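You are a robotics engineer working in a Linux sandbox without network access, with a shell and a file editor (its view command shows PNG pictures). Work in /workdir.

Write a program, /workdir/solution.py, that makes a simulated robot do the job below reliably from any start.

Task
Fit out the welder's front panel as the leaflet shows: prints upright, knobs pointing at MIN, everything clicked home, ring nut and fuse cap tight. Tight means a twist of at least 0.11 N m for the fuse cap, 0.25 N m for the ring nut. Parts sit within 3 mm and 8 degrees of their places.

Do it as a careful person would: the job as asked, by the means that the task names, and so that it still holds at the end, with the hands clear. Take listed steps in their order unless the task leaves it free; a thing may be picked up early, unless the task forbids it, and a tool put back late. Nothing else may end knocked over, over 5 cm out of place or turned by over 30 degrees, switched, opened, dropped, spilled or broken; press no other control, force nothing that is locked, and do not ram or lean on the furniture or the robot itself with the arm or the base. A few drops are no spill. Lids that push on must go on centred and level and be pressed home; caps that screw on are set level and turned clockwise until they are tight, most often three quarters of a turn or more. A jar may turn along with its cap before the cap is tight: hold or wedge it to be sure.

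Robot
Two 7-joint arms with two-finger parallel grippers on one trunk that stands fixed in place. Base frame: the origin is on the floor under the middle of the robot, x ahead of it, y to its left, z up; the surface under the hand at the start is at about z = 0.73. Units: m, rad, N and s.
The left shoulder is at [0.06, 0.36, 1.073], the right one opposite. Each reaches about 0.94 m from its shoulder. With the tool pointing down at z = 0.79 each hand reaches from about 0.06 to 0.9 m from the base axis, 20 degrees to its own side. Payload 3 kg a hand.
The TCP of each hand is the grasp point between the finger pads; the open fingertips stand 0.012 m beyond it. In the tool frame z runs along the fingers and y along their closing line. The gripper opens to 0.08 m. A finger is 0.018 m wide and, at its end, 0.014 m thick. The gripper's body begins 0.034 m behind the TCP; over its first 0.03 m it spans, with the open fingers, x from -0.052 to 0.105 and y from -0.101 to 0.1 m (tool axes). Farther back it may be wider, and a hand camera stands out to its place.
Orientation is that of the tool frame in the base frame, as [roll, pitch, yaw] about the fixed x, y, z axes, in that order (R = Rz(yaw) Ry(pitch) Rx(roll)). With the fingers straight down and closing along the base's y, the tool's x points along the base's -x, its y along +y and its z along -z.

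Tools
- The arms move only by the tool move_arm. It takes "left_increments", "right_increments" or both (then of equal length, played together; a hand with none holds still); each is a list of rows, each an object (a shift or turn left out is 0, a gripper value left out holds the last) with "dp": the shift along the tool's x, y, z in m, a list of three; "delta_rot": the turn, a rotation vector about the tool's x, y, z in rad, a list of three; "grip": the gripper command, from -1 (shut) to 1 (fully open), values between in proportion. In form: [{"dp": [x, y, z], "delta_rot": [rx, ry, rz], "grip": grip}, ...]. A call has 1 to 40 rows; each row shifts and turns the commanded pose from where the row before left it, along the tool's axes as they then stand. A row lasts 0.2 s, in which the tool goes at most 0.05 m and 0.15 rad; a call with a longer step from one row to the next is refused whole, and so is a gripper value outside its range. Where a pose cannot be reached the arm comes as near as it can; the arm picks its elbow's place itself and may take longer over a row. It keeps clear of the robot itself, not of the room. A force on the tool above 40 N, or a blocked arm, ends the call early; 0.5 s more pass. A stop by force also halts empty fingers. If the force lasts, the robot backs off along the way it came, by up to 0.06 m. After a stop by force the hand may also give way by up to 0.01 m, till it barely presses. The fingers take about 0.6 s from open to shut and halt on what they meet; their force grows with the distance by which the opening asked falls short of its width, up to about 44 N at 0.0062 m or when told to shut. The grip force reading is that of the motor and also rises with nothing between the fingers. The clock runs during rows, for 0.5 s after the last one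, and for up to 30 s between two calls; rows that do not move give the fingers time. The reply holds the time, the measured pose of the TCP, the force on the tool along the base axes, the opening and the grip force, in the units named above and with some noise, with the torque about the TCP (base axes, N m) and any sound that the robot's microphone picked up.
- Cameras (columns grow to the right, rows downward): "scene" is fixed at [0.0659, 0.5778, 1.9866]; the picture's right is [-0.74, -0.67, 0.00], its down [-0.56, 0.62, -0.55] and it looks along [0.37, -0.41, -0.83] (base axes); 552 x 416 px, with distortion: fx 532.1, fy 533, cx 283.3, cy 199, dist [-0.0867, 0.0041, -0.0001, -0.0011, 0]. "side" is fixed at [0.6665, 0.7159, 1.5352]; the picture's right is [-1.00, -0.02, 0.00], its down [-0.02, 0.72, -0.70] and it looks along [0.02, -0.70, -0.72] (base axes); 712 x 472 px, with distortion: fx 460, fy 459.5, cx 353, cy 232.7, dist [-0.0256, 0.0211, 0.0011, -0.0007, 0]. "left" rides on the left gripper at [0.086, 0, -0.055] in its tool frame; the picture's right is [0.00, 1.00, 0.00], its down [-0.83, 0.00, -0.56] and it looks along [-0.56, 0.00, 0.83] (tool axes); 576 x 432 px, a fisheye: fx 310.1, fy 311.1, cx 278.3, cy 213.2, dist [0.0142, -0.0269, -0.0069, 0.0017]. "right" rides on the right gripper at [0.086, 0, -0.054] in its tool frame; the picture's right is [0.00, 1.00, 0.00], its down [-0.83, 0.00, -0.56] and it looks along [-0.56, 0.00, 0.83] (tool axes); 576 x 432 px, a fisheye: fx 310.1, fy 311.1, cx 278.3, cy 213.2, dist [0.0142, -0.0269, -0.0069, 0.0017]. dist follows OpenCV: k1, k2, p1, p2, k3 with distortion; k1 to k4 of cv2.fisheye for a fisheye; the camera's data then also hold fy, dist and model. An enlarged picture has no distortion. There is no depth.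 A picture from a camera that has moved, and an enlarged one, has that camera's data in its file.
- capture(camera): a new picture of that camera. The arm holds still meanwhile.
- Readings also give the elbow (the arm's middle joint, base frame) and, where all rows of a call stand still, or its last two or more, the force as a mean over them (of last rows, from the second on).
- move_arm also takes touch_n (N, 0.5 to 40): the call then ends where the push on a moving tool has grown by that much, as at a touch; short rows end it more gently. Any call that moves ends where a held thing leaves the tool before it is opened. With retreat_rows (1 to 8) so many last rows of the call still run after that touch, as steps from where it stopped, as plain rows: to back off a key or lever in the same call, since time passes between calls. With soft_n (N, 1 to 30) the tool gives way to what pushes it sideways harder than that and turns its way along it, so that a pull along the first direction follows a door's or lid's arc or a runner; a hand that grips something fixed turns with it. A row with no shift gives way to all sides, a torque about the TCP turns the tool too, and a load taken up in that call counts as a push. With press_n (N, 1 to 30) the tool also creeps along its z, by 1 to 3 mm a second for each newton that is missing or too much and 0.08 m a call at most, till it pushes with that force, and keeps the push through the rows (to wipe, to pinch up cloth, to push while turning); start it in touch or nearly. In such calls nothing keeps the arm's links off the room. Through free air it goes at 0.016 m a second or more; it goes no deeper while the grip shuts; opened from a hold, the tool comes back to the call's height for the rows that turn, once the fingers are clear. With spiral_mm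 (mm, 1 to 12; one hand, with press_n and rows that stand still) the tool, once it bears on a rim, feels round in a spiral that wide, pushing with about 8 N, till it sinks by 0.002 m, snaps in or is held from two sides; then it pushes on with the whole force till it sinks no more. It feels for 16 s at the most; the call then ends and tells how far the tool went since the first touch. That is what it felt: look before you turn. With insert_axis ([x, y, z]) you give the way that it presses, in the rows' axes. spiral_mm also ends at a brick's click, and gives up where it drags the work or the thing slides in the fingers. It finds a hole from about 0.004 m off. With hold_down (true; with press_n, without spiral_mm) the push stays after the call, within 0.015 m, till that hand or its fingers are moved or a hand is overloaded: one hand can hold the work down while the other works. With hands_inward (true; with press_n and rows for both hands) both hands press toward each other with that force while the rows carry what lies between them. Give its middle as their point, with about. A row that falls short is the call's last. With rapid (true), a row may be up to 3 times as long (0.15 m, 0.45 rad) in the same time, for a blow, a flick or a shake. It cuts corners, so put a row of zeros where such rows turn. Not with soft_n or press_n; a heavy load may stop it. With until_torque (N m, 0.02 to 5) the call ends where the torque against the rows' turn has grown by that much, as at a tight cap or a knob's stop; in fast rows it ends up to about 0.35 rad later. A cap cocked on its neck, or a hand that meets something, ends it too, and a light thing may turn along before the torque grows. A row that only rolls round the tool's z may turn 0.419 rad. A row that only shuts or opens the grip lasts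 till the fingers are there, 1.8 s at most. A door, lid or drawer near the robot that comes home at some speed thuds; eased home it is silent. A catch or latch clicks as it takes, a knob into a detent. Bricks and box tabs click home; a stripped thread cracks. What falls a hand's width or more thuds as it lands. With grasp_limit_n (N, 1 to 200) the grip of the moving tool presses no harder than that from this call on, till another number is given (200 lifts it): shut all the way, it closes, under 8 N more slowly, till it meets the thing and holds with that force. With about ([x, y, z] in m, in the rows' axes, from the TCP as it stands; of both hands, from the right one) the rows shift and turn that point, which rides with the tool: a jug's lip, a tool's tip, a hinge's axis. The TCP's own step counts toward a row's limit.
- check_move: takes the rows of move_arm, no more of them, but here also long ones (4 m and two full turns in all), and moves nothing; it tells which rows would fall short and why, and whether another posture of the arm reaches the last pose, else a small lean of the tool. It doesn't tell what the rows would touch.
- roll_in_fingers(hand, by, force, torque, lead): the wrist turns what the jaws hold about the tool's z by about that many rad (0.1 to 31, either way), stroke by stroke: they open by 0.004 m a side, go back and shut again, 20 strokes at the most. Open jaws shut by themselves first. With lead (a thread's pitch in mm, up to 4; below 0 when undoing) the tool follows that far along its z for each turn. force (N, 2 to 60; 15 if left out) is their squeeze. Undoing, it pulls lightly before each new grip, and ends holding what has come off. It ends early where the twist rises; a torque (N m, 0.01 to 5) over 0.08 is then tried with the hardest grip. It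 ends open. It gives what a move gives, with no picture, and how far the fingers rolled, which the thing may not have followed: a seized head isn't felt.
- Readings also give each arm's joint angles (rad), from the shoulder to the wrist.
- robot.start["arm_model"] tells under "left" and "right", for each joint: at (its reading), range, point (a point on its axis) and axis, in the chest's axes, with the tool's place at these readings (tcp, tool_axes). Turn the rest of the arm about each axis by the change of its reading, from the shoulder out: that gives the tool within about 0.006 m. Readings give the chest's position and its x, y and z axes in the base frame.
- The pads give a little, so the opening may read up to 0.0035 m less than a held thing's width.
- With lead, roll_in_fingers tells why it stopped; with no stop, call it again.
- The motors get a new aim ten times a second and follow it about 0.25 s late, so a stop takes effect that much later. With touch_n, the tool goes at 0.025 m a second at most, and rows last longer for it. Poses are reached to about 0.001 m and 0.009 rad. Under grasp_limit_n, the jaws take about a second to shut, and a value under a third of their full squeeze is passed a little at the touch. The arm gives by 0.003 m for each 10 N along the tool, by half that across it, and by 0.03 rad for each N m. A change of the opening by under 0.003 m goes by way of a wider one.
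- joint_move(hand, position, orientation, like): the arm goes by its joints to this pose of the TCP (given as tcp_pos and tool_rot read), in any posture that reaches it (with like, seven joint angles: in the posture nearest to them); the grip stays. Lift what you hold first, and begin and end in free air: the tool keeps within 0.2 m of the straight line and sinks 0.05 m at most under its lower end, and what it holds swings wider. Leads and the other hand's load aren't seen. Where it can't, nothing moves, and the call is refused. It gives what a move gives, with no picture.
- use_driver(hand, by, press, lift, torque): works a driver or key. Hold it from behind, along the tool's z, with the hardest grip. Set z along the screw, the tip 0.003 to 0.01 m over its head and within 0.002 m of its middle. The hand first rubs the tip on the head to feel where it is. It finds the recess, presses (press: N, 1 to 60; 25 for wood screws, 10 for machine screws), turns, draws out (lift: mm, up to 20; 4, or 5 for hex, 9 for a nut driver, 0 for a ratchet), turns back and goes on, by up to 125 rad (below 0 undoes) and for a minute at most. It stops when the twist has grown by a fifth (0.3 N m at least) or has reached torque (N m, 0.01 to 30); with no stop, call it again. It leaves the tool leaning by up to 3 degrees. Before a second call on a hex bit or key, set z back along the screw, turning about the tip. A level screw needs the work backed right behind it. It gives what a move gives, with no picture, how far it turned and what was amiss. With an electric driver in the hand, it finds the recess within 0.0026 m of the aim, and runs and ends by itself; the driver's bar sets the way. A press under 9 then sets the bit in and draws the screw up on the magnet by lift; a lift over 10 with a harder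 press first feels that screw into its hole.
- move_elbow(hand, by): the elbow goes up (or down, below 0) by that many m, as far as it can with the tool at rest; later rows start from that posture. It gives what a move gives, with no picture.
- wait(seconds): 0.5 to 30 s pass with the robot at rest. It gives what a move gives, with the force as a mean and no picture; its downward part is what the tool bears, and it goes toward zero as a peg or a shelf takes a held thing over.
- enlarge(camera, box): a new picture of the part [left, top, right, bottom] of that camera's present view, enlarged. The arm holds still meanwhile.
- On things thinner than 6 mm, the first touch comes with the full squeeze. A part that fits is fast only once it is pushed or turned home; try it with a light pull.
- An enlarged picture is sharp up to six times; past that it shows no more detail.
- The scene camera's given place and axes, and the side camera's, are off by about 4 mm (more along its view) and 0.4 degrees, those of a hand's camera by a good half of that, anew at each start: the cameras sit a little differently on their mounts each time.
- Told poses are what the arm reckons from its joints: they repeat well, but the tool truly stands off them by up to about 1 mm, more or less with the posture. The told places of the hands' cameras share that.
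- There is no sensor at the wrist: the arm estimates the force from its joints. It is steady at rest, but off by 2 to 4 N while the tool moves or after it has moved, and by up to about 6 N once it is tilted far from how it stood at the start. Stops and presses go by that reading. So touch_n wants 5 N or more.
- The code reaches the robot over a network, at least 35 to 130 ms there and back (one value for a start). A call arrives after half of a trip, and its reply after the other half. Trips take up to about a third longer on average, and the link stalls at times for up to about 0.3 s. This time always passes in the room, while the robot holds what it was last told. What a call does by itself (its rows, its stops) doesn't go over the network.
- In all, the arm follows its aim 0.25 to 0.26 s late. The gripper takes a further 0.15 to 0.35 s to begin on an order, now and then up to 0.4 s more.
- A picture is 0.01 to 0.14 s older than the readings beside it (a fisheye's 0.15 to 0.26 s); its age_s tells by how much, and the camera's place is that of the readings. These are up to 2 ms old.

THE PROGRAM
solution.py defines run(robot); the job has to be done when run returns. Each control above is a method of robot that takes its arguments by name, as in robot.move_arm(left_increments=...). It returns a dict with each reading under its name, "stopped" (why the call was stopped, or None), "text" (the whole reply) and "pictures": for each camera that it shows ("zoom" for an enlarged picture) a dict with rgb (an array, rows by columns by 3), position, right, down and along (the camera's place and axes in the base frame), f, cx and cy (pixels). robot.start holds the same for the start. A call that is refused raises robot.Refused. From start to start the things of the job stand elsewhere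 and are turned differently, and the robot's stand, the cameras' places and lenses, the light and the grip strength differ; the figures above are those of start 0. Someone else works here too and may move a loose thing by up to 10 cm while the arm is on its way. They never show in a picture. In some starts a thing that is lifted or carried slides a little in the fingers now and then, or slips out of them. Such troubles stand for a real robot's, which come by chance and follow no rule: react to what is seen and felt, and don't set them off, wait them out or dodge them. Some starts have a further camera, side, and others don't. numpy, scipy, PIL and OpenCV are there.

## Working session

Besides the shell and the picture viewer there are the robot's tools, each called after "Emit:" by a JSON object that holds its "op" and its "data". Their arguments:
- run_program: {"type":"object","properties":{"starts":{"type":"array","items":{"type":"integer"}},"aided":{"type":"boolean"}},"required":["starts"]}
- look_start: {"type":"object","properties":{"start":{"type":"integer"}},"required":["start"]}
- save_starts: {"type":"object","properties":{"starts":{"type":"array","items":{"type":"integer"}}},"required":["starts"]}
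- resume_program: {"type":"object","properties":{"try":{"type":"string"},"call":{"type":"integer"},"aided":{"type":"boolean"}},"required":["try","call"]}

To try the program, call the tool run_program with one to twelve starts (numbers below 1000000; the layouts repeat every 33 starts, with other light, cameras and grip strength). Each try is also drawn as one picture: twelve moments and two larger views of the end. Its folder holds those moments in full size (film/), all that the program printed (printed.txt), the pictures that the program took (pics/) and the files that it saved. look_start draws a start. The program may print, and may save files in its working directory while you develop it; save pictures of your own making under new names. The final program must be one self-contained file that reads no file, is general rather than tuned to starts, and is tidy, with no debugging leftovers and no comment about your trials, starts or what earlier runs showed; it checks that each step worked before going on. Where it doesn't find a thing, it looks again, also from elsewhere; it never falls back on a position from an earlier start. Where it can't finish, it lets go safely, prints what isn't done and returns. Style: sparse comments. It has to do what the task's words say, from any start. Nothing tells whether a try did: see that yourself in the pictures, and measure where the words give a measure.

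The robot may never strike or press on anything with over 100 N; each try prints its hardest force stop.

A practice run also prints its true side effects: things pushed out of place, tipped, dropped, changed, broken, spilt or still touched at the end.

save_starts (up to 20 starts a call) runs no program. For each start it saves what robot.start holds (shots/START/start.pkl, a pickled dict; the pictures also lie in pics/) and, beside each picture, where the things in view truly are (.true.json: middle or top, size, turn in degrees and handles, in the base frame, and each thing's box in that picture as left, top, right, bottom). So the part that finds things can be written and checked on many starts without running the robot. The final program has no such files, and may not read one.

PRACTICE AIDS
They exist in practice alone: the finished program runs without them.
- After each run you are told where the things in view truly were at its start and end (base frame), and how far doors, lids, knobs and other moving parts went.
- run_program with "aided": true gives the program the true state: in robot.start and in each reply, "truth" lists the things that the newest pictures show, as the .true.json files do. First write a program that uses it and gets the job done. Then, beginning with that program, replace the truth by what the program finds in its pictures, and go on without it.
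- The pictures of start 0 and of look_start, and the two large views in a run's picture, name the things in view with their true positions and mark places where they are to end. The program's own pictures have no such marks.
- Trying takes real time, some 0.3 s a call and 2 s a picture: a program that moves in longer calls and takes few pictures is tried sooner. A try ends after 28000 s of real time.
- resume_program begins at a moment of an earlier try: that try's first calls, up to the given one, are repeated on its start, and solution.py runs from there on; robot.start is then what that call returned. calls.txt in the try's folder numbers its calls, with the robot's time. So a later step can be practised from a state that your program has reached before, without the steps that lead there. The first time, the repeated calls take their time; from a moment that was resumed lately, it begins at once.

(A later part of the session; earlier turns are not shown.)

```bash
cd /workdir; cat src/e_find.py
```

```text
# ---------------------------------------------------------------- finding the parts

LOOK_MARGIN = 0.022


def standing_out(views, bench, region):
    """For each cell, how surely something stands there on the mat, a board or the panel."""
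    ground = BENCH.points(0)[..., :2]
    reached = np.min([np.linalg.norm(ground - SHOULDER[name][:2], axis=-1) for name in HANDS], 0) < 0.95
    cells = np.argwhere(region & reached & (np.abs(ground[..., 1]) < 0.68) & bench.inside & ~bench.taken)
    where = tuple(cells.T)
    cluttered = grown(bench.foreign, 6 * MM) | grown(bench.jig, 3 * MM) & grown(~bench.panel, 8 * MM)
    kinds = np.where(cluttered, 2, bench.panel)[where]
    sure = np.zeros(BENCH.shape, np.float32)
    levels = np.array([9, 17, 25]) * MM
    total, weights = np.zeros((3, len(cells))), np.full((3, len(cells)), 0.1)
    for view in views:
        mat = likeness(view.tones, MAT, 0.12)
        board = likeness(view.tones, BOARD, 0.06) * (view.tones[..., 0] > -0.3)
        panel = np.maximum(likeness(view.tones, PANEL_FACE, 0.2), likeness(view.tones, (0, *NEUTRAL), 0.2))
        odd = 1 - np.minimum(2 * np.dstack([np.maximum(mat, board), panel]), 1)
        changes = view.changes()
        odd = np.dstack([odd[..., 0], np.maximum(odd[..., 1], changes), changes])
        for i, level in enumerate(levels):
            points = BENCH.at(cells, level)
            points[:, 2] += bench.floor[where]
            rays = view.position - points
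            steep = rays[:, 2] / np.linalg.norm(rays, axis=1)
            near = np.flatnonzero(steep > 0.65)
            columns, rows = np.round(view.project(points[near])).astype(int).T
            inside = (columns >= 0) & (columns < odd.shape[1]) & (rows >= 0) & (rows < odd.shape[0])
            near, rows, columns = near[inside], rows[inside], columns[inside]
            weight = steep[near] ** 4 * view.valid[rows, columns] * bench.in_sight(points[near], view.position)
            total[i, near] += weight * odd[rows, columns, kinds[near]]
            weights[i, near] += weight
    sure[where] = (total / weights).max(0)
    return sure


def sites_of(sure):
    """The middles of the things that stand out, the largest first."""
    solid_cells = opened(ndimage.binary_fill_holes(sure > 0.62), 6 * MM)
    depth = cv2.GaussianBlur(cv2.distanceTransform(np.uint8(solid_cells), cv2.DIST_L2, 5), (0, 0), 1)
    peaks = np.argwhere((depth == cv2.dilate(depth, disc_kernel(18 * MM))) & (depth > 1.0))
    sites = []
    for cell in sorted(peaks, key=lambda c: -depth[tuple(c)]):
        if all(np.linalg.norm(cell - other) > 1.2 * depth[tuple(other)] + 4 for other in sites):
            sites.append(cell)
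    return [BENCH.at(cell, 0)[:2] for cell in sites[:45]]


def best_views(views, point, bench, count):
    """Views that show the point well, from different sides."""
    ring = point + disc(0.03, 0, 8)
    worth = {}
    for view in views:
        ray = view.position - point
        shown = (view.resample(view.valid, ring[None])[1][0] & bench.in_sight(ring, view.position)).mean()
        if shown > 0.3:
            worth[view] = shown * ray[2] ** 2 / np.linalg.norm(ray) ** 4
    chosen = []
    while worth and len(chosen) < count:
        chosen.append(max(worth, key=worth.get))
        del worth[chosen[-1]]
    return chosen


def is_pocket(views, xy):
    """Whether the dark patch there has one outline on a board's top from all sides."""
    points = Grid((xy[0] - 0.032, xy[0] + 0.032), (xy[1] - 0.032, xy[1] + 0.032), MM).points(BOARD_Z)
    blobs = []
    for view in views:
        level, seen = view.resample(view.tones[..., 0], points)
        labels, _ = ndimage.label((level < 0.15) & seen)
        middle = labels[24:40, 24:40]
        blobs.append(labels == np.bincount(middle[middle > 0], minlength=2)[1:].argmax() + 1)
    common = np.all(blobs, 0).sum()
    return len(views) > 2 and 0.5 * np.any(blobs, 0).sum() < common < 1800


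class Guess:
    """A part in a pose, and how well some views bear that out."""

    def __init__(self, part, shape, pose, patches=None):
        self.part, self.shape, self.pose = part, shape, pose
        self.middle = apply(pose, shape.middle)
        self.views, self.credit = None, 8 if part.shape is FUSE else 1
        self.score, self.agreement, self.colour = 400, 0.6, 0.6
        if patches:
            self.score, self.agreement = total_score(patches, shape, pose), agreement(patches, shape, pose)
            score, area = np.mean([patch.colour_score(shape, pose) for patch in patches], 0)
            self.colour = self.agreement if shape.colour == "black" else (score + 4) / (area + 12)
        self.coloured = shape.colour not in ("black", "grey", "steel", "glint") and self.colour > 0.5
        self.upright = tilt_of(pose) < 0.01

    @property
    def worth(self):
        colour = max(self.colour, 0.3 if self.views else 0.01)
        return max(self.score, 1) * max(self.agreement, 0.01) * colour * self.credit * (1.5 if self.upright else 1)

    def overlaps(self, other):
        return np.linalg.norm((self.middle - other.middle)[:2]) < 0.42 * (self.shape.radius + other.shape.radius)


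def shows_colour(patches, shape, span=0.022):
    """Whether there is any of the shape's most telling material near the patches' middle."""
    half, span = patches[0].half, round(span / patches[0].cell)
    middle = slice(half - span, half + span)
    return max(np.maximum(p.evidence(shape.colour)[middle, middle], 0).sum() for p in patches) > 15


def upright_guesses(part, patches, xy, bench, span=10 * MM):
    guesses = []
    around = bench.height(xy + disc(0.02, 0, 8)[:, :2])
    for floor in (TABLE_Z, BOARD_Z, PANEL_Z):
        if np.abs(around - floor).min() > 8 * MM:
            continue
        for shape in {part.shape, part.head if floor == BOARD_Z else part.shape} - {FUSE}:
            pose = best_spin(patches, shape, search(patches, shape, xy, floor, False, span)[0])
            if agreement(patches, shape, pose) > 0.1:
                pose = refine(patches, shape, pose, freedoms_of(shape, pose, True), [1.5 * MM])
                guesses.append(Guess(part, shape, pose, patches))
    return guesses


def lying_guesses(part, patches, xy, bench, tries=1, span=10 * MM):
    shape, floor = part.shape, float(np.percentile(bench.height(xy + disc(0.012, 0, 7)[:, :2]), 30))
    starts = []
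    for pose in search(patches, shape, xy, floor, True, span):
        if len(starts) < tries and all(np.trace(pose[:3, :3].T @ other[:3, :3]) < 2.5 for other in starts):
            starts.append(pose)
    return [free_guess(part, patches, pose, [2 * MM]) for pose in starts]


def propped(guess, bench):
    """Whether anything next to the part could hold it up aslant."""
    lowest = apply(guess.pose, guess.shape.hull)[:, 2].min()
    ring = guess.middle + np.vstack([disc(2 * guess.shape.radius * share, 0) for share in (0.5, 0.85, 1.2)])
    return bench.height(ring).max() > lowest + 3.5 * MM or np.ptp(bench.height(ring[:20])) > 3 * MM


def can_rest(guess, bench):
    """Whether a pose that is not upright is one in which a part can lie."""
    tilt = tilt_of(guess.pose) / DEG
    return tilt > 6 and (60 < tilt < 120 or tilt > 168 or propped(guess, bench))


def free_guess(part, patches, pose, fine):
    shape = part.shape

    def sunk(trial):
        return 3 * (max(TABLE_Z - apply(trial, shape.hull)[:, 2].min(), 0) / MM) ** 2

    for step in fine:
        pose = best_spin(patches, shape, pose)
        pose = refine(patches, shape, pose, freedoms_of(shape, pose, False), [step], sunk)
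    return Guess(part, shape, pose, patches)


def share_out(guesses):
    """One guess for each part, no two in one place, that explain the most together."""
    places = []
    for guess in sorted((g for g in guesses if g.agreement > 0.15), key=lambda g: -g.worth):
        place = next((place for first, place in places if guess.overlaps(first)), None)
        if place is None:
            places.append((guess, place := {}))
        place.setdefault(guess.part, guess)
    parts = list(dict.fromkeys(part for _, place in places for part in place))
    gains = [[math.log1p(place[part].worth / 5) if part in place else 0 for _, place in places] for part in parts]
    pairs = zip(*linear_sum_assignment(np.reshape(gains, (len(parts), len(places))), maximize=True))
    return {parts[i]: places[j][1][parts[i]] for i, j in pairs if parts[i] in places[j][1]}


def guess_places(parts, views, bench, region):
    """Guesses where the parts are, from wide views."""
    sites, guesses = [], []
    for xy in sites_of(standing_out(views, bench, region)):
        point = np.r_[xy, bench.height(xy) + 14 * MM]
        best = best_views(views, point, bench, 4)
        if best:
            patches = [Patch(view, frame(point), 0.055, 1.25 * MM, bench) for view in best]
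            pocket = bench.height(xy, bench.boards) and is_pocket(best, xy)
            guesses += [guess for part in parts if shows_colour(patches, part.shape)
                        for guess in upright_guesses(part, patches, xy, bench) if guess.coloured or not pocket]
            sites += [] if pocket else [(xy, patches)]
    sure = [guess for guess in share_out(guesses).values() if guess.agreement > 0.4 and guess.colour > 0.5]
    sites = [site for site in sites
             if not any(g.coloured and np.linalg.norm(g.middle[:2] - site[0]) < g.shape.radius for g in sure)]
    for part in [part for part in parts if part not in [guess.part for guess in sure]]:
        for coloured in (True, False):
            found = [guess for xy, patches in sites if shows_colour(patches, part.shape) == coloured
                     for guess in lying_guesses(part, patches, xy, bench) if tilt_of(guess.pose) > 6 * DEG]
            guesses += found
            if any(guess.agreement > 0.5 and guess.coloured for guess in found):
                break
    return guesses


def comb_jig(part, views, bench):
    """Guesses from all over the panel and its jig, where dark parts do not stand out."""
    guesses = []
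    for point in apply(bench.pose, corners(np.arange(-3, 4) * 0.05, np.arange(-2, 3) * 0.05, (0.012,))):
        patches = [Patch(view, frame(point), 0.08, 1.25 * MM, bench) for view in views]
        guesses += upright_guesses(part, patches, point[:2], bench, 0.03)
        guesses += lying_guesses(part, patches, point[:2], bench, span=0.03)
    return guesses


def fine_patches(parts, views, point, bench):
    radii = [part.shape.radius for part in parts]
    cell = 0.25 * MM if min(radii) < 0.0165 else 0.45 * MM
    return [Patch(view, frame(point), max(radii) + LOOK_MARGIN, cell, bench) for view in views]


def fuse_in_board(part, views, xy, bench):
    """The likeliest places round xy of a fuse that stands in a board's hole."""
    patches = [Patch(view, frame(np.r_[xy, BOARD_Z + 6 * MM]), 0.135, 0.4 * MM) for view in views]
    span, pose, guesses = patches[0].half - 55, resting(FUSE_IN_HOLE, np.eye(3), xy, BOARD_Z), []
    places = np.dstack(np.indices((2 * span + 1,) * 2)[::-1] - span) * patches[0].cell + xy
    scores = sum(patch.scores_around(FUSE_IN_HOLE, pose, span) for patch in patches)
    bare = [cv2.blur(likeness(p.tones, BOARD, 0.12) * (p.tones[..., 0] > 0), (55, 55)) for p in patches]
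    scores[(np.median(bare, 0)[55:-55, 55:-55] < 0.5) | ~bench.height(places, bench.boards)] = -np.inf
    while len(guesses) < 3 and np.isfinite(scores.max()):
        place = places[np.unravel_index(scores.argmax(), scores.shape)]
        found = shifted(pose, np.r_[place - xy, 0])
        fine = fine_patches([part], views, apply(found, FUSE_IN_HOLE.middle), bench)
        guesses.append(upright_guess(part, FUSE_IN_HOLE, fine, found))
        scores[np.linalg.norm(places - place, axis=-1) < 0.018] = -np.inf
    return guesses


def glinting_points(views, xy, reach, bench, count):
    """Points over the bench at which all the views show a glint."""
    grid = Grid((xy[0] - reach, xy[0] + reach), (xy[1] - reach, xy[1] + reach), 1.5 * MM)
    levels = TABLE_Z + np.arange(3, 76, 2) * MM
    maps = []
    for view in views:
        cell = np.linalg.norm(view.position - np.r_[xy, BOARD_Z]) / view.focal[0]
        maps.append(cv2.GaussianBlur(np.clip(glints(view.tones, cell), 0, 4), (0, 0), 1.5 * MM / cell))
    shown = [[np.prod(view.resample(spots, grid.points(z)), 0) for view, spots in zip(views, maps)] for z in levels]
    over = levels[:, None, None] - bench.height(grid.points(0))
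    shown = np.sqrt(shown).mean(1) * (over > -4 * MM) * (over < 0.036)
    peaks = np.argwhere((shown == ndimage.maximum_filter(shown, 7)) & (shown > 0.5))
    return [grid.at(peak[1:], levels[peak[0]]) for peak in sorted(peaks, key=lambda p: -shown[tuple(p)])[:count]]


def loose_fuse(part, views, xy, reach, bench):
    """The likeliest poses round xy of a fuse that lies, leans or stands free, found from one of its caps."""
    rotations = [yawed(a) @ turn([tilt * DEG, 0, 0]) for tilt in range(0, 91, 15)
                 for a in np.linspace(0, 2 * math.pi, 1 + int(30 * math.sin(tilt * DEG)), endpoint=False)]
    rough, guesses = [], []
    for point in glinting_points(views, xy, reach, bench, round(300 * reach)):
        patches = [Patch(view, frame(point), 0.065, 0.7 * MM, bench) for view in views]
        poses = [frame(point - 0.03 * rotation[:, 2], rotation) for rotation in rotations]
        poses.sort(key=lambda pose: -total_score(patches, FUSE, pose) * (pose[2, 3] > TABLE_Z - 3 * MM))
        guess = max((free_guess(part, patches, pose, [2 * MM]) for pose in poses[:1 if reach > 0.1 else 4]),
                    key=lambda guess: guess.score)
        # An edge of the jig looks like a rod too, but it goes on past the ends.
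        beyond = [total_score(patches, FUSE, guess.pose @ frame((0, 0, step))) for step in (-0.027, 0.027)]
        rough.append((guess, np.clip(1.15 - max(beyond) / max(guess.score, 1), 0, 1)))
    for guess, share in sorted(rough, key=lambda entry: -entry[0].score * entry[1])[:3]:
        fine = fine_patches([part], views, guess.middle, bench)
        guess = free_guess(part, fine, guess.pose, (1.5 * MM, 0.6 * MM))
        guess.score *= share
        guess.agreement = guess.colour = guess.score / 200 - 0.25
        guesses.append(guess)
    return guesses


def in_place_guess(part, patches, bench):
    """The best pose of the part on its way into its own place."""
    shape, target = FUSE_IN_HOLDER if part.shape is FUSE else part.head, part.target(bench.pose)
    poses = [best_spin(patches, shape, raised(target, height)) for height in np.linspace(0, part.entry - part.seat, 6)]
    pose = max(poses, key=lambda pose: total_score(patches, shape, pose))
    pose = refine(patches, shape, pose, [np.eye(6)[2], *freedoms_of(shape, pose, True)], [1.5 * MM, 0.6 * MM],
                  lambda trial: 20 * max(np.abs(trial - pose)[:3, 3].max() / MM - 3, 0) ** 2)
    return Guess(part, shape, pose, patches)


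def close_guesses(parts, views, xy, bench, hints):
    """The best poses near xy for each of the parts, from enlarged views."""
    plane = frame(np.r_[xy, np.median(bench.height(xy + disc(0.012, 0, 7)[:, :2])) + 14 * MM])
    reach = max(part.shape.radius for part in parts) + LOOK_MARGIN + 0.01
    cell = 0.4 * MM if parts[0].shape is FUSE else MM
    coarse = [Patch(view, plane, reach, cell, bench) for view in views]
    fine = fine_patches(parts, views, plane[:3, 3], bench)
    guesses = [leaning_instead(upright_guess(part, rough.shape, fine, rough.pose), fine, bench)
               for part in parts for rough in upright_guesses(part, coarse, xy, bench)]
    guesses += [in_place_guess(part, fine, bench) for part in parts
                if np.linalg.norm(part.target(bench.pose)[:2, 3] - xy) < 0.015]
    best = max(guesses, key=lambda guess: guess.score, default=None)
    plain = best and min(best.agreement, best.colour) > 0.55 and (best.coloured or best.shape is FUSE_IN_HOLE)
    for part in [] if plain and not parts[0].troubles else parts:
        if part.shape is FUSE:
            guesses += loose_fuse(part, views, xy, 0.035, bench)
            continue
        rough = lying_guesses(part, coarse, xy, bench, 4)
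        rough += [free_guess(part, coarse, pose, [2 * MM]) for pose in hints.get(part, [])]
        rough.sort(key=lambda guess: -guess.score * (1 if can_rest(guess, bench) else 0.8))
        found = [free_guess(part, fine, guess.pose, (1.5 * MM, 0.6 * MM)) for guess in rough[:2]]
        guesses += [guess for guess in found if tilt_of(guess.pose) > 6 * DEG]
    guesses = [guess for guess in guesses if guess.agreement > (0.16 if guess.coloured else 0.3)
               and np.linalg.norm(guess.middle[:2] - xy) < 0.025]
    for guess in guesses:
        guess.views = views
        guess.credit *= 3 * (guess.score / max(other.score for other in guesses)) ** 6
        guess.credit *= 1 if guess.upright or guess.shape is FUSE or can_rest(guess, bench) else 0.5
        if "ink" in guess.shape.materials:
            score, area = np.mean([patch.ink_score(guess.shape, guess.pose) for patch in fine], 0)
            guess.credit *= np.clip((score + 2) / (area + 2), 0.25, 1)
    return guesses


def upright_guess(part, shape, patches, pose):
    pose = best_spin(patches, shape, pose)
    return Guess(part, shape, refine(patches, shape, pose, freedoms_of(shape, pose, True), [0.7 * MM]), patches)


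def leaning_instead(guess, patches, bench):
    """The guess, or a better one in which the part leans or hangs on an edge next to it."""
    shape = guess.shape
    if shape is not guess.part.shape or not propped(guess, bench):
        return guess
    others = [free_guess(guess.part, patches, raised(guess.pose, lift), (2 * MM, 0.7 * MM)) for lift in (0, 6 * MM)]
    other = max(others, key=lambda other: other.score)
    if tilt_of(other.pose) < 6 * DEG:
        if other.middle[2] - guess.middle[2] < 3 * MM:
            return guess
        pose = frame(other.middle - shape.middle, yawed(lean_and_yaw(other.pose[:3, :3])[1]))
        other = upright_guess(guess.part, shape, patches, pose)
    return other if other.score > 1.04 * guess.score else guess


def print_turn(shape, pose, views, most=45):
    """How far the print on top of an upright round part is turned from the pose, within so many degrees."""
    marks = [(name, points * MM) for name, points in shape.parts[-1][2]
             if name in ("white", "ink", "black") and not np.ptp(points[:, 2])]
    grid, angles = Grid((-0.015, 0.015), (-0.015, 0.015), 0.2 * MM), np.arange(-most, most + 1) * DEG
    points = grid.points(marks[0][1][0, 2])
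    radii = np.linalg.norm(points[..., :2], axis=-1)

    def detail(image):
        return cv2.GaussianBlur(image, (0, 0), 1) - cv2.GaussianBlur(image, (0, 0), 6)

    images, scores = [], []
    for view in views:
        logs = np.log(view.rgb + np.float32(10))
        image, seen = view.resample(-logs.max(2) if marks[0][0] == "black" else logs.min(2), apply(pose, points))
        images.append(detail(image) * seen * (radii < 12.5 * MM))
    for angle in angles:
        drawn = np.zeros(grid.shape, np.float32)
        for _, outline in marks:
            grid.fill(drawn, outline @ yawed(angle).T, 1)
        drawn = (detail(drawn) * (radii < 10.5 * MM))[15:-15, 15:-15]
        scores.append(sum(cv2.matchTemplate(image, drawn, cv2.TM_CCORR).max() for image in images)
                      / np.square(drawn).sum())
    return angles[ndimage.gaussian_filter1d(scores, 2, mode="nearest").argmax()]
```

```bash
cd /workdir; cat src/a_core.py src/c_bench.py
```

```text
"""Fits out the welder's front panel, following the leaflet's steps."""
import functools
import itertools
import math

import cv2
import numpy as np
from scipy import ndimage
from scipy.optimize import least_squares, linear_sum_assignment, minimize
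from scipy.spatial.transform import Rotation

MM = 0.001
DEG = math.pi / 180
TABLE_Z = 0.73
HANDS = ("left", "right")
DOWN = np.diag([-1.0, 1.0, -1.0])
SHOULDER = {"left": np.array([0.06, 0.36, 1.073]), "right": np.array([0.06, -0.36, 1.073])}
SIDE = {"left": 1, "right": -1}
CAMERA_PITCH = 0.596
ELBOW_UP = [0, -0.45, 0, 2.0, 0, 1.6, 0]


class Trouble(Exception):
    """A step did not work out; the caller may look again and retry."""


# ---------------------------------------------------------------- geometry

def turn(vector):
    return cv2.Rodrigues(np.asarray(vector, float))[0]


def turn_of(matrix):
    return Rotation.from_matrix(matrix).as_rotvec()


def yawed(angle):
    return turn([0, 0, angle])


def frame(position=(0, 0, 0), rotation=np.eye(3)):
    pose = np.eye(4)
    pose[:3, :3], pose[:3, 3] = rotation, position
    return pose


def inverse(pose):
    return frame(-pose[:3, :3].T @ pose[:3, 3], pose[:3, :3].T)


def apply(pose, points):
    return np.asarray(points) @ pose[:3, :3].T + pose[:3, 3]


def shifted(pose, shift):
    return frame(pose[:3, 3] + shift, pose[:3, :3])


def raised(pose, height):
    return shifted(pose, [0, 0, height])


def unit(vectors):
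    return vectors / (np.linalg.norm(vectors, axis=-1, keepdims=True) + 1e-12)


def wrap(angle):
    return (angle + math.pi) % (2 * math.pi) - math.pi


def tilt_of(pose):
    return math.acos(np.clip(pose[2, 2], -1, 1))


def lean_and_yaw(rotation):
    """Splits a rotation into a lean (rotation vector) that follows a turn about the vertical."""
    axis = np.array([-rotation[1, 2], rotation[0, 2], 0.0])
    size = np.linalg.norm(axis)
    lean = axis / size * math.atan2(size, rotation[2, 2]) if size > 1e-9 else np.zeros(3)
    flat = turn(-lean) @ rotation
    return lean, math.atan2(flat[1, 0], flat[0, 0])


# ---------------------------------------------------------------- arms

def attitude(name, pose):
    """The tool's lean and yaw, the yaw counted so that it never passes through the wrist's stop."""
    lean, yaw = lean_and_yaw(pose[:3, :3] @ DOWN)
    ahead = pose[:3, 3] - SHOULDER[name]
    centre = math.atan2(ahead[1], ahead[0]) - SIDE[name] * 45 * DEG
    return np.array([lean[0], lean[1], centre + wrap(yaw - centre)])


def path_through(name, poses, step, swing=0.14):
    path = [poses[0]]
    for a, b in zip(poses, poses[1:]):
        start = attitude(name, a)
        change = attitude(name, b) - start
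        shift = b[:3, 3] - a[:3, 3]
        angle = np.linalg.norm(change[:2]) + abs(change[2])
        count = math.ceil(max(np.linalg.norm(shift) / step, angle / swing) - 1e-6)
        for share in np.arange(1, count + 1) / max(count, 1):
            x, y, yaw = start + share * change
            path.append(frame(a[:3, 3] + share * shift, turn([x, y, 0]) @ yawed(yaw) @ DOWN))
    return path


class Arm:
    def __init__(self, robot, name):
        self.robot, self.name = robot, name
        self.reply = robot.start
        self.lens = robot.start["pictures"][name]
        self.mount = inverse(self.pose) @ camera_frame(self.lens)
        self.correction = np.zeros(6)
        self.mat_tones, self.heard, self.loaded = [], "", False

    @property
    def pose(self):
        rotation = Rotation.from_euler("xyz", self.reply[self.name + "_tool_rot"]).as_matrix()
        return frame(self.reply[self.name + "_tcp_pos"], rotation)

    @property
    def opening(self):
        return self.reply[self.name + "_opening"]

    @property
    def joints(self):
        return np.array(self.reply[self.name + "_joint angles"])

    @property
    def elbow_out(self):
        return SIDE[self.name] * self.reply[self.name + "_elbow"][1]

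    def swing(self, pose, posture):
        """Goes there by the joints; returns whether it got there."""
        orientation = Rotation.from_matrix(pose[:3, :3]).as_euler("xyz").tolist()
        try:
            self.reply = self.robot.joint_move(hand=self.name, position=pose[:3, 3].tolist(),
                                               orientation=orientation, like=list(map(float, posture)))
        except self.robot.Refused:
            return False
        return self.near(pose, 0.02, 0.2)

    def swivel(self):
        """The joints' motion that leaves the tool at rest, and how far that takes the elbow outward."""
        model, link, twists = self.robot.start["arm_model"][self.name], np.eye(4), []
        for axis, point, angle in zip(np.array(model["axis"]), np.array(model["point"]), self.joints - model["at"]):
            twists.append(np.r_[link[:3, :3] @ axis, np.cross(apply(link, point), link[:3, :3] @ axis)])
            link = link @ frame(point, turn(axis * angle)) @ frame(-point)
        motion = np.linalg.svd(np.transpose(twists))[2][-1]
        spin = motion[:3] @ np.array(twists)[:3, :3]
        return motion, SIDE[self.name] * np.cross(spin, self.reply[self.name + "_elbow"] - SHOULDER[self.name])[1]

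    def tuck(self):
        """The elbow drifts as the tool moves; this brings it back in."""
        for _ in range(4):
            excess = self.elbow_out - SIDE[self.name] * Posture(self.name, self.pose[None]).elbow[0, 1]
            if excess < 0.012:
                break
            motion, outward = self.swivel()
            self.swing(self.pose, self.joints - motion * np.clip((excess + 0.01) / outward, -0.7, 0.7))
            self.rest()

    @staticmethod
    def rows(path):
        steps = [inverse(a) @ b for a, b in zip(path, path[1:])]
        return [{"dp": s[:3, 3].round(7).tolist(), "delta_rot": turn_of(s[:3, :3]).round(7).tolist()} for s in steps]

    def send(self, rows, **options):
        self.reply = self.robot.move_arm(**{self.name + "_increments": rows}, **options)
        self.heard += str(self.reply.get("heard") or "")
        return self.reply

    def move(self, *poses, step=0.04, opening=None, pause=0, leeway=np.inf, **options):
        """Goes through the poses and stands still for some rows; returns whether the last pose was reached.

        leeway: how far out the elbow may go."""
        path = path_through(self.name, [self.pose, *poses], step)
        path += path[-1:] * max(pause, len(path) == 1)
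        rows = self.rows(path)
        if opening is not None:
            rows[len(rows) // 3]["grip"] = grip_for(opening)
        elbows = SIDE[self.name] * Posture(self.name, np.array(path)).elbow[:, 1]
        drifts = [0.09 * np.linalg.norm(row["delta_rot"]) + 0.2 * np.linalg.norm(row["dp"]) for row in rows]
        done = 0
        while done < len(rows):
            ahead = elbows[done + 1:] + max(self.elbow_out - elbows[done], 0) + np.cumsum(drifts[done:])
            count = int(np.clip(np.argmax(np.r_[ahead, np.inf] >= leeway), 3, 40))
            if self.send(rows[done:done + count], **options)["stopped"]:
                return False
            done += count
            if self.elbow_out > leeway - 0.045:
                self.tuck()
        return self.near(poses[-1], 8 * MM, 0.06)

    def ease(self, pose, force=10):
        """Goes there slowly and stops at a touch; returns whether it got there."""
        self.move(pose, step=0.005, touch_n=force)
        return self.near(pose, 2 * MM, 0.03)

    def rest(self):
        self.send([{}])

    def near(self, pose, distance, angle):
        off = inverse(self.pose) @ pose
        return np.linalg.norm(off[:3, 3]) < distance and np.linalg.norm(turn_of(off[:3, :3])) < angle

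    def settle(self, pose):
        for _ in range(2):
            if self.near(pose, 0.45 * MM, 0.006):
                break
            self.move(pose)
        return self.near(pose, 2.2 * MM, 0.03)

    def open(self, width):
        self.send([{"grip": grip_for(width)}])

    def shut(self, force):
        self.send([{"grip": -1}], grasp_limit_n=force)

    def roll(self, angle, lead, **options):
        self.reply = self.robot.roll_in_fingers(hand=self.name, by=angle, force=30, lead=lead, **options)
        return self.reply

    def looking(self, position, heading, slant):
        """The tool pose that puts the camera there, slanted from the vertical toward the heading."""
        rotation = yawed(heading) @ turn([0, CAMERA_PITCH - slant, 0]) @ DOWN
        return frame(np.asarray(position) - rotation @ self.mount[:3, 3], rotation)


def grip_for(width):
    return float(min(1.0, width / 0.04 - 1))


def camera_frame(picture):
    axes = np.column_stack([picture["right"], picture["down"], picture["along"]])
    left, _, right = np.linalg.svd(axes)
    return frame(picture["position"], left @ right)


# ---------------------------------------------------------------- the panel and the bench

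PANEL_Z, BOARD_Z = TABLE_Z + 0.041, TABLE_Z + 0.024
# The panel's prints in its own frame (x right, y up, mm): middle of the ink, width, height.
PRINTS = np.array([
    (-87.86, 90.12, 38, 9), (-17.83, 90.11, 33, 9), (47.92, 89.82, 25, 9), (99.37, 90.21, 39, 8),
    (-87.47, 36.03, 49, 8), (-18.48, 36.14, 56, 7), (48, 16, 22, 22), (100, 16, 22, 22),
    (46.58, -1.87, 37, 8), (99.26, -1.71, 26, 9), (104.15, -77.92, 30, 9), (32.03, -95.68, 39, 8),
    (-48, -92, 13, 13), (-100, -92, 13, 4), (-107.23, -18.73, 15, 7), (-37.29, -18.76, 15, 7),
    (-69.69, -18.75, 16, 6), (0.47, -18.76, 16, 6)])
BENCH = Grid((0.2, 1.2), (-0.9, 0.8), 2 * MM)


def disc_kernel(diameter, cell=BENCH.cell):
    size = int(round(diameter / cell)) | 1
    return cv2.getStructuringElement(cv2.MORPH_ELLIPSE, (size, size))


def opened(mask, diameter):
    return cv2.morphologyEx(mask.astype(np.uint8), cv2.MORPH_OPEN, disc_kernel(diameter)) > 0


def grown(mask, margin):
    return cv2.dilate(mask.astype(np.uint8), disc_kernel(2 * margin)) > 0


def ink(view, points, cell):
    """Bright thin strokes as they lie on a plane."""
    grey, seen = view.resample(view.rgb.max(2).astype(np.float32), points)
    size = int(6 * MM / cell) | 1
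    return cv2.morphologyEx(grey, cv2.MORPH_TOPHAT, np.ones((size, size), np.uint8)), seen


def print_pattern(points):
    """Where the panel has ink, at points in its frame."""
    pattern = np.zeros(points.shape[:-1], np.float32)
    for x, y, width, height in PRINTS * MM:
        dx, dy = np.abs(points[..., 0] - x), np.abs(points[..., 1] - y)
        ring = width == height > 20 * MM
        pattern[np.abs(np.hypot(dx, dy) - 9 * MM) < 2 * MM if ring else (dx < width / 2) & (dy < height / 2)] = 1
    return pattern


def blend(views, grid, z, measure):
    """The mean of measure(view, points) over the views, the steeper ones counting more."""
    points = grid.points(z)
    total, weights = np.zeros(grid.shape), np.full(grid.shape, 1e-9)
    for view in views:
        values, seen = measure(view, points)
        rays = view.position - points
        weight = seen * (rays[..., 2] / np.linalg.norm(rays, axis=-1)) ** 6
        total += weight * values
        weights += weight
    return (total / weights).astype(np.float32)


def like(tone, spread):
    def measure(view, points):
        tones, seen = view.resample(view.tones, points)
        return likeness(tones, tone, spread), seen
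    return measure


def find_panel(views):
    """The panel's pose from its pattern of prints, or None."""
    face = cv2.blur(blend(views, BENCH, PANEL_Z, like(PANEL_FACE, 0.2)), (9, 9))
    strokes = blend(views, BENCH, PANEL_Z, lambda view, points: ink(view, points, BENCH.cell))
    strokes = cv2.GaussianBlur(np.sqrt(strokes) * np.minimum(face * 4, 1), (0, 0), 1)
    window = Grid((-0.17, 0.17), (-0.17, 0.17), BENCH.cell)
    best = (0.3, None)
    for yaw in np.arange(-180, 180, 2) * DEG:
        local = window.points(0) @ yawed(yaw)
        inside = (np.abs(local[..., 0]) < 0.13) & (np.abs(local[..., 1]) < 0.103)
        pattern = cv2.GaussianBlur(print_pattern(local), (0, 0), 1)
        pattern = (pattern - pattern[inside].mean()) * inside
        scores = cv2.matchTemplate(strokes, pattern, cv2.TM_CCORR) / np.abs(pattern).sum()
        _, score, _, (column, row) = cv2.minMaxLoc(scores)
        if score > best[0]:
            best = score, frame(BENCH.at((row, column), PANEL_Z) - [*window.origin, 0], yawed(yaw))
    return best[1]


def print_sightings(view, panel):
    """The prints that a view shows clearly: their points on the panel, and their pixels."""
    grid = Grid((-0.15, 0.15), (-0.12, 0.12), 0.5 * MM)
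    local = grid.points(0)
    strokes, seen = ink(view, apply(panel, local), grid.cell)
    strokes *= seen
    pattern = print_pattern(local)[24:-24, 24:-24]
    scores = cv2.matchTemplate(np.sqrt(strokes), pattern - pattern.mean(), cv2.TM_CCORR)
    shift = np.array(cv2.minMaxLoc(scores)[3][::-1]) - 24
    points, pixels = [], []
    for x, y, width, height in PRINTS * MM:
        middle = grid.cells((x, y)) + shift
        for _ in range(2):
            low, high = (np.round(middle + side * (np.array([width, height]) / 2 + 2 * MM) / grid.cell).astype(int)
                         for side in (-1, 1))
            window = slice(max(low[0], 0), high[0] + 1), slice(max(low[1], 0), high[1] + 1)
            bright = np.percentile(strokes[window], 95)
            if not seen[window].all() or bright < 15:
                break
            middle = ndimage.center_of_mass(np.clip(strokes[window] / bright - 0.3, 0, 0.5)) + np.maximum(low, 0)
        else:
            if np.linalg.norm(middle - shift - grid.cells((x, y))) * grid.cell < 3 * MM:
                points.append((x, y, 0))
                pixels.append(view.project(apply(panel, grid.at(middle, 0))))
    return np.array(points), np.array(pixels)


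def calibrate(views, panel):
    """Fits the hand cameras' mounts and the panel's pose to the prints.

    Returns the panel's pose and its pose as each arm reckons places; None if the prints are not clear."""
    hands = {view.arm.name: view.arm for view in views}
    for _ in range(2):
        sightings = [(view, *print_sightings(view, panel)) for view in views]
        sightings = [s for s in sightings if len(s[1]) >= 6]
        if {s[0].arm.name for s in sightings} != set(HANDS):
            return None, None

        def panels(x):
            common = frame(panel[:3, 3] + x[:3], yawed(x[3]) @ panel[:3, :3])
            return common, {"left": shifted(common, x[4:7]), "right": shifted(common, -x[4:7])}

        def misfit(x):
            common, own = panels(x)
            mounts, wobbles = dict(zip(HANDS, x[7:19].reshape(2, 6))), x[19:].reshape(-1, 6)
            errors = [[(common[2, 3] - PANEL_Z) / (0.5 * MM)], x[4:7] / (0.4 * MM),
                      x[7:19] / np.tile([3 * MM] * 3 + [0.004] * 3, 2),
                      (wobbles / ([0.3 * MM] * 3 + [0.001] * 3)).ravel()]
            for (view, points, pixels), wobble in zip(sightings, wobbles):
                view.place(mounts[view.arm.name] + wobble)
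                off = (view.project(apply(own[view.arm.name], points)) - pixels).ravel() / 0.25
                errors.append(off / (1 + off ** 2 / 4) ** 0.25)
            return np.concatenate(errors)

        start = np.zeros(19 + 6 * len(sightings))
        start[7:19] = np.concatenate([hands[name].correction for name in HANDS])
        fit = least_squares(misfit, start, x_scale=MM, max_nfev=15)
        panel, own = panels(fit.x)
        for name, mount in zip(HANDS, fit.x[7:19].reshape(2, 6)):
            hands[name].correction = mount
        for view in views:
            view.place(view.arm.correction)
    DEBUG['cal'] = fit, sightings #DEV
    return panel, own


def mat_seen(views):
    """Cells of the bench where some view shows bare mat."""
    points = BENCH.points(TABLE_Z)
    best = np.zeros(BENCH.shape, np.float32)
    for view in views:
        values, seen = like(MAT, 0.14)(view, points)
        best = np.maximum(best, values * seen)
    return opened(best > 0.5, 10 * MM)


def mat_extent(mat):
    """The near, far, right and left limits of the mat; there may be walls beyond them."""
    broad = opened(mat, 40 * MM)
    rows, columns = np.nonzero(broad.sum(1) > 40)[0], np.nonzero(broad.sum(0) > 40)[0]
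    if not len(rows) or not len(columns):
        raise Trouble("the bench is not in view")
    (near, right, _), (far, left, _) = BENCH.at([(rows[0], columns[0]), (rows[-1], columns[-1])], 0)
    return near, far, right, left


def heights_of(parts):
    tops = np.zeros(BENCH.shape, np.float32)
    bodies = [apply(part.pose, body) for part in parts for body in part.shape.bodies]
    for body in sorted(bodies, key=lambda body: body[:, 2].max()):
        BENCH.fill(tops, body, body[:, 2].max())
    return tops


class Bench:
    """Heights of everything but the loose parts."""

    def __init__(self, views, panel):
        points = BENCH.points(TABLE_Z)
        mat = mat_seen(views)
        self.pose, self.taken = panel, np.zeros(BENCH.shape, bool)
        self.near, self.far, self.right, self.left = mat_extent(mat)
        self.inside = ((points[..., :2] > (self.near + 0.02, self.right + 0.015))
                       & (points[..., :2] < (self.far - 0.03, self.left - 0.015))).all(-1)
        local = np.abs(apply(inverse(panel), points)[..., :2]) / MM
        self.jig = (local < (158, 118)).all(-1)
        self.panel = (local < (135, 105)).all(-1)
        self.boards = self.find_boards(views, (local < (520, 260)).all(-1) & ~self.jig)
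        self.floor = np.full(BENCH.shape, TABLE_Z, np.float32)
        self.floor[self.jig] = TABLE_Z + 7 * MM
        self.floor[(local < (145, 103)).all(-1)] = PANEL_Z - 5 * MM
        self.floor[self.panel] = PANEL_Z
        self.floor[self.boards] = BOARD_Z
        for x, y, radius, height in PANEL_FITTINGS:
            BENCH.fill(self.floor, apply(panel, (disc(2 * radius, 0) + (x, y, 0)) * MM), PANEL_Z + height * MM)

        covered = ~mat & ~grown(self.jig | self.boards, 14 * MM)
        covered |= ~opened(~covered, 30 * MM) & ~grown(self.jig | self.boards, 60 * MM)
        self.foreign = ndimage.binary_opening(covered, np.ones((35, 35)))
        behind = self.foreign & (points[..., 0] > panel[0, 3] + 0.125)
        self.floor[self.foreign] = TABLE_Z + 50 * MM
        # A tent card rises steeply from its front edge.
        rise = np.cumsum(behind, 0) * BENCH.cell * 3.0
        self.floor[behind] = TABLE_Z + np.clip(rise, 0.01, 0.275)[behind]
        x, y, _ = np.moveaxis(points, -1, 0)
        self.floor[(x > self.far + 0.01) | (y < self.right - 0.005) | (y > self.left + 0.005)] = 2.0
        self.unfitted = self.floor

    def fix(self, parts):
        """Counts the mounted parts among the fixed things."""
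        tops = heights_of([part for part in parts if part.mounted])
        self.floor, self.taken = np.maximum(self.unfitted, tops), grown(tops > 0, 4 * MM)

    def height(self, points, heights=None):
        heights = self.floor if heights is None else heights
        cells = np.round(BENCH.cells(points)).astype(int)
        return heights[np.clip(cells[..., 0], 0, BENCH.shape[0] - 1), np.clip(cells[..., 1], 0, BENCH.shape[1] - 1)]

    def in_sight(self, points, eye):
        rays = eye - points
        rays /= np.linalg.norm(rays, axis=-1, keepdims=True)
        clear = np.ones(points.shape[:-1], bool)
        for distance in (0.004, 0.012, 0.022, 0.035, 0.08, 0.15):
            passing = points + rays * distance
            clear &= passing[..., 2] > self.height(passing) - 2 * MM
        return clear

    def find_boards(self, views, region):
        beige = blend(views, BENCH, BOARD_Z, like(BOARD, 0.07)) > 0.4
        labels, count = ndimage.label(opened(ndimage.binary_fill_holes(beige & region), 24 * MM))
        boards = np.zeros(BENCH.shape, np.uint8)
        for label in range(1, count + 1):
            cells = np.argwhere(labels == label)
            box = cv2.minAreaRect(cells.astype(np.float32))
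            if len(cells) * BENCH.cell ** 2 > 0.03 and max(box[1]) * BENCH.cell < 0.24:
                BENCH.fill(boards, BENCH.at(cv2.boxPoints(box), 0), 1)
        return boards > 0


def disc(diameter, z, count=20):
    angles = np.arange(count) * 2 * math.pi / count
    return np.column_stack([np.cos(angles) * diameter / 2, np.sin(angles) * diameter / 2, np.full(count, z)])


# What stands up from the panel: x, y, radius, height (mm).
PANEL_FITTINGS = [(32, -60, 20, 10), (104, -56, 11, 8), (-88, 4, 6, 14), (-18, 4, 6, 14),
                  (-141, 41, 10, 6), (141, 41, 10, 6), (-141, -26, 10, 6), (141, -26, 10, 6)]
```

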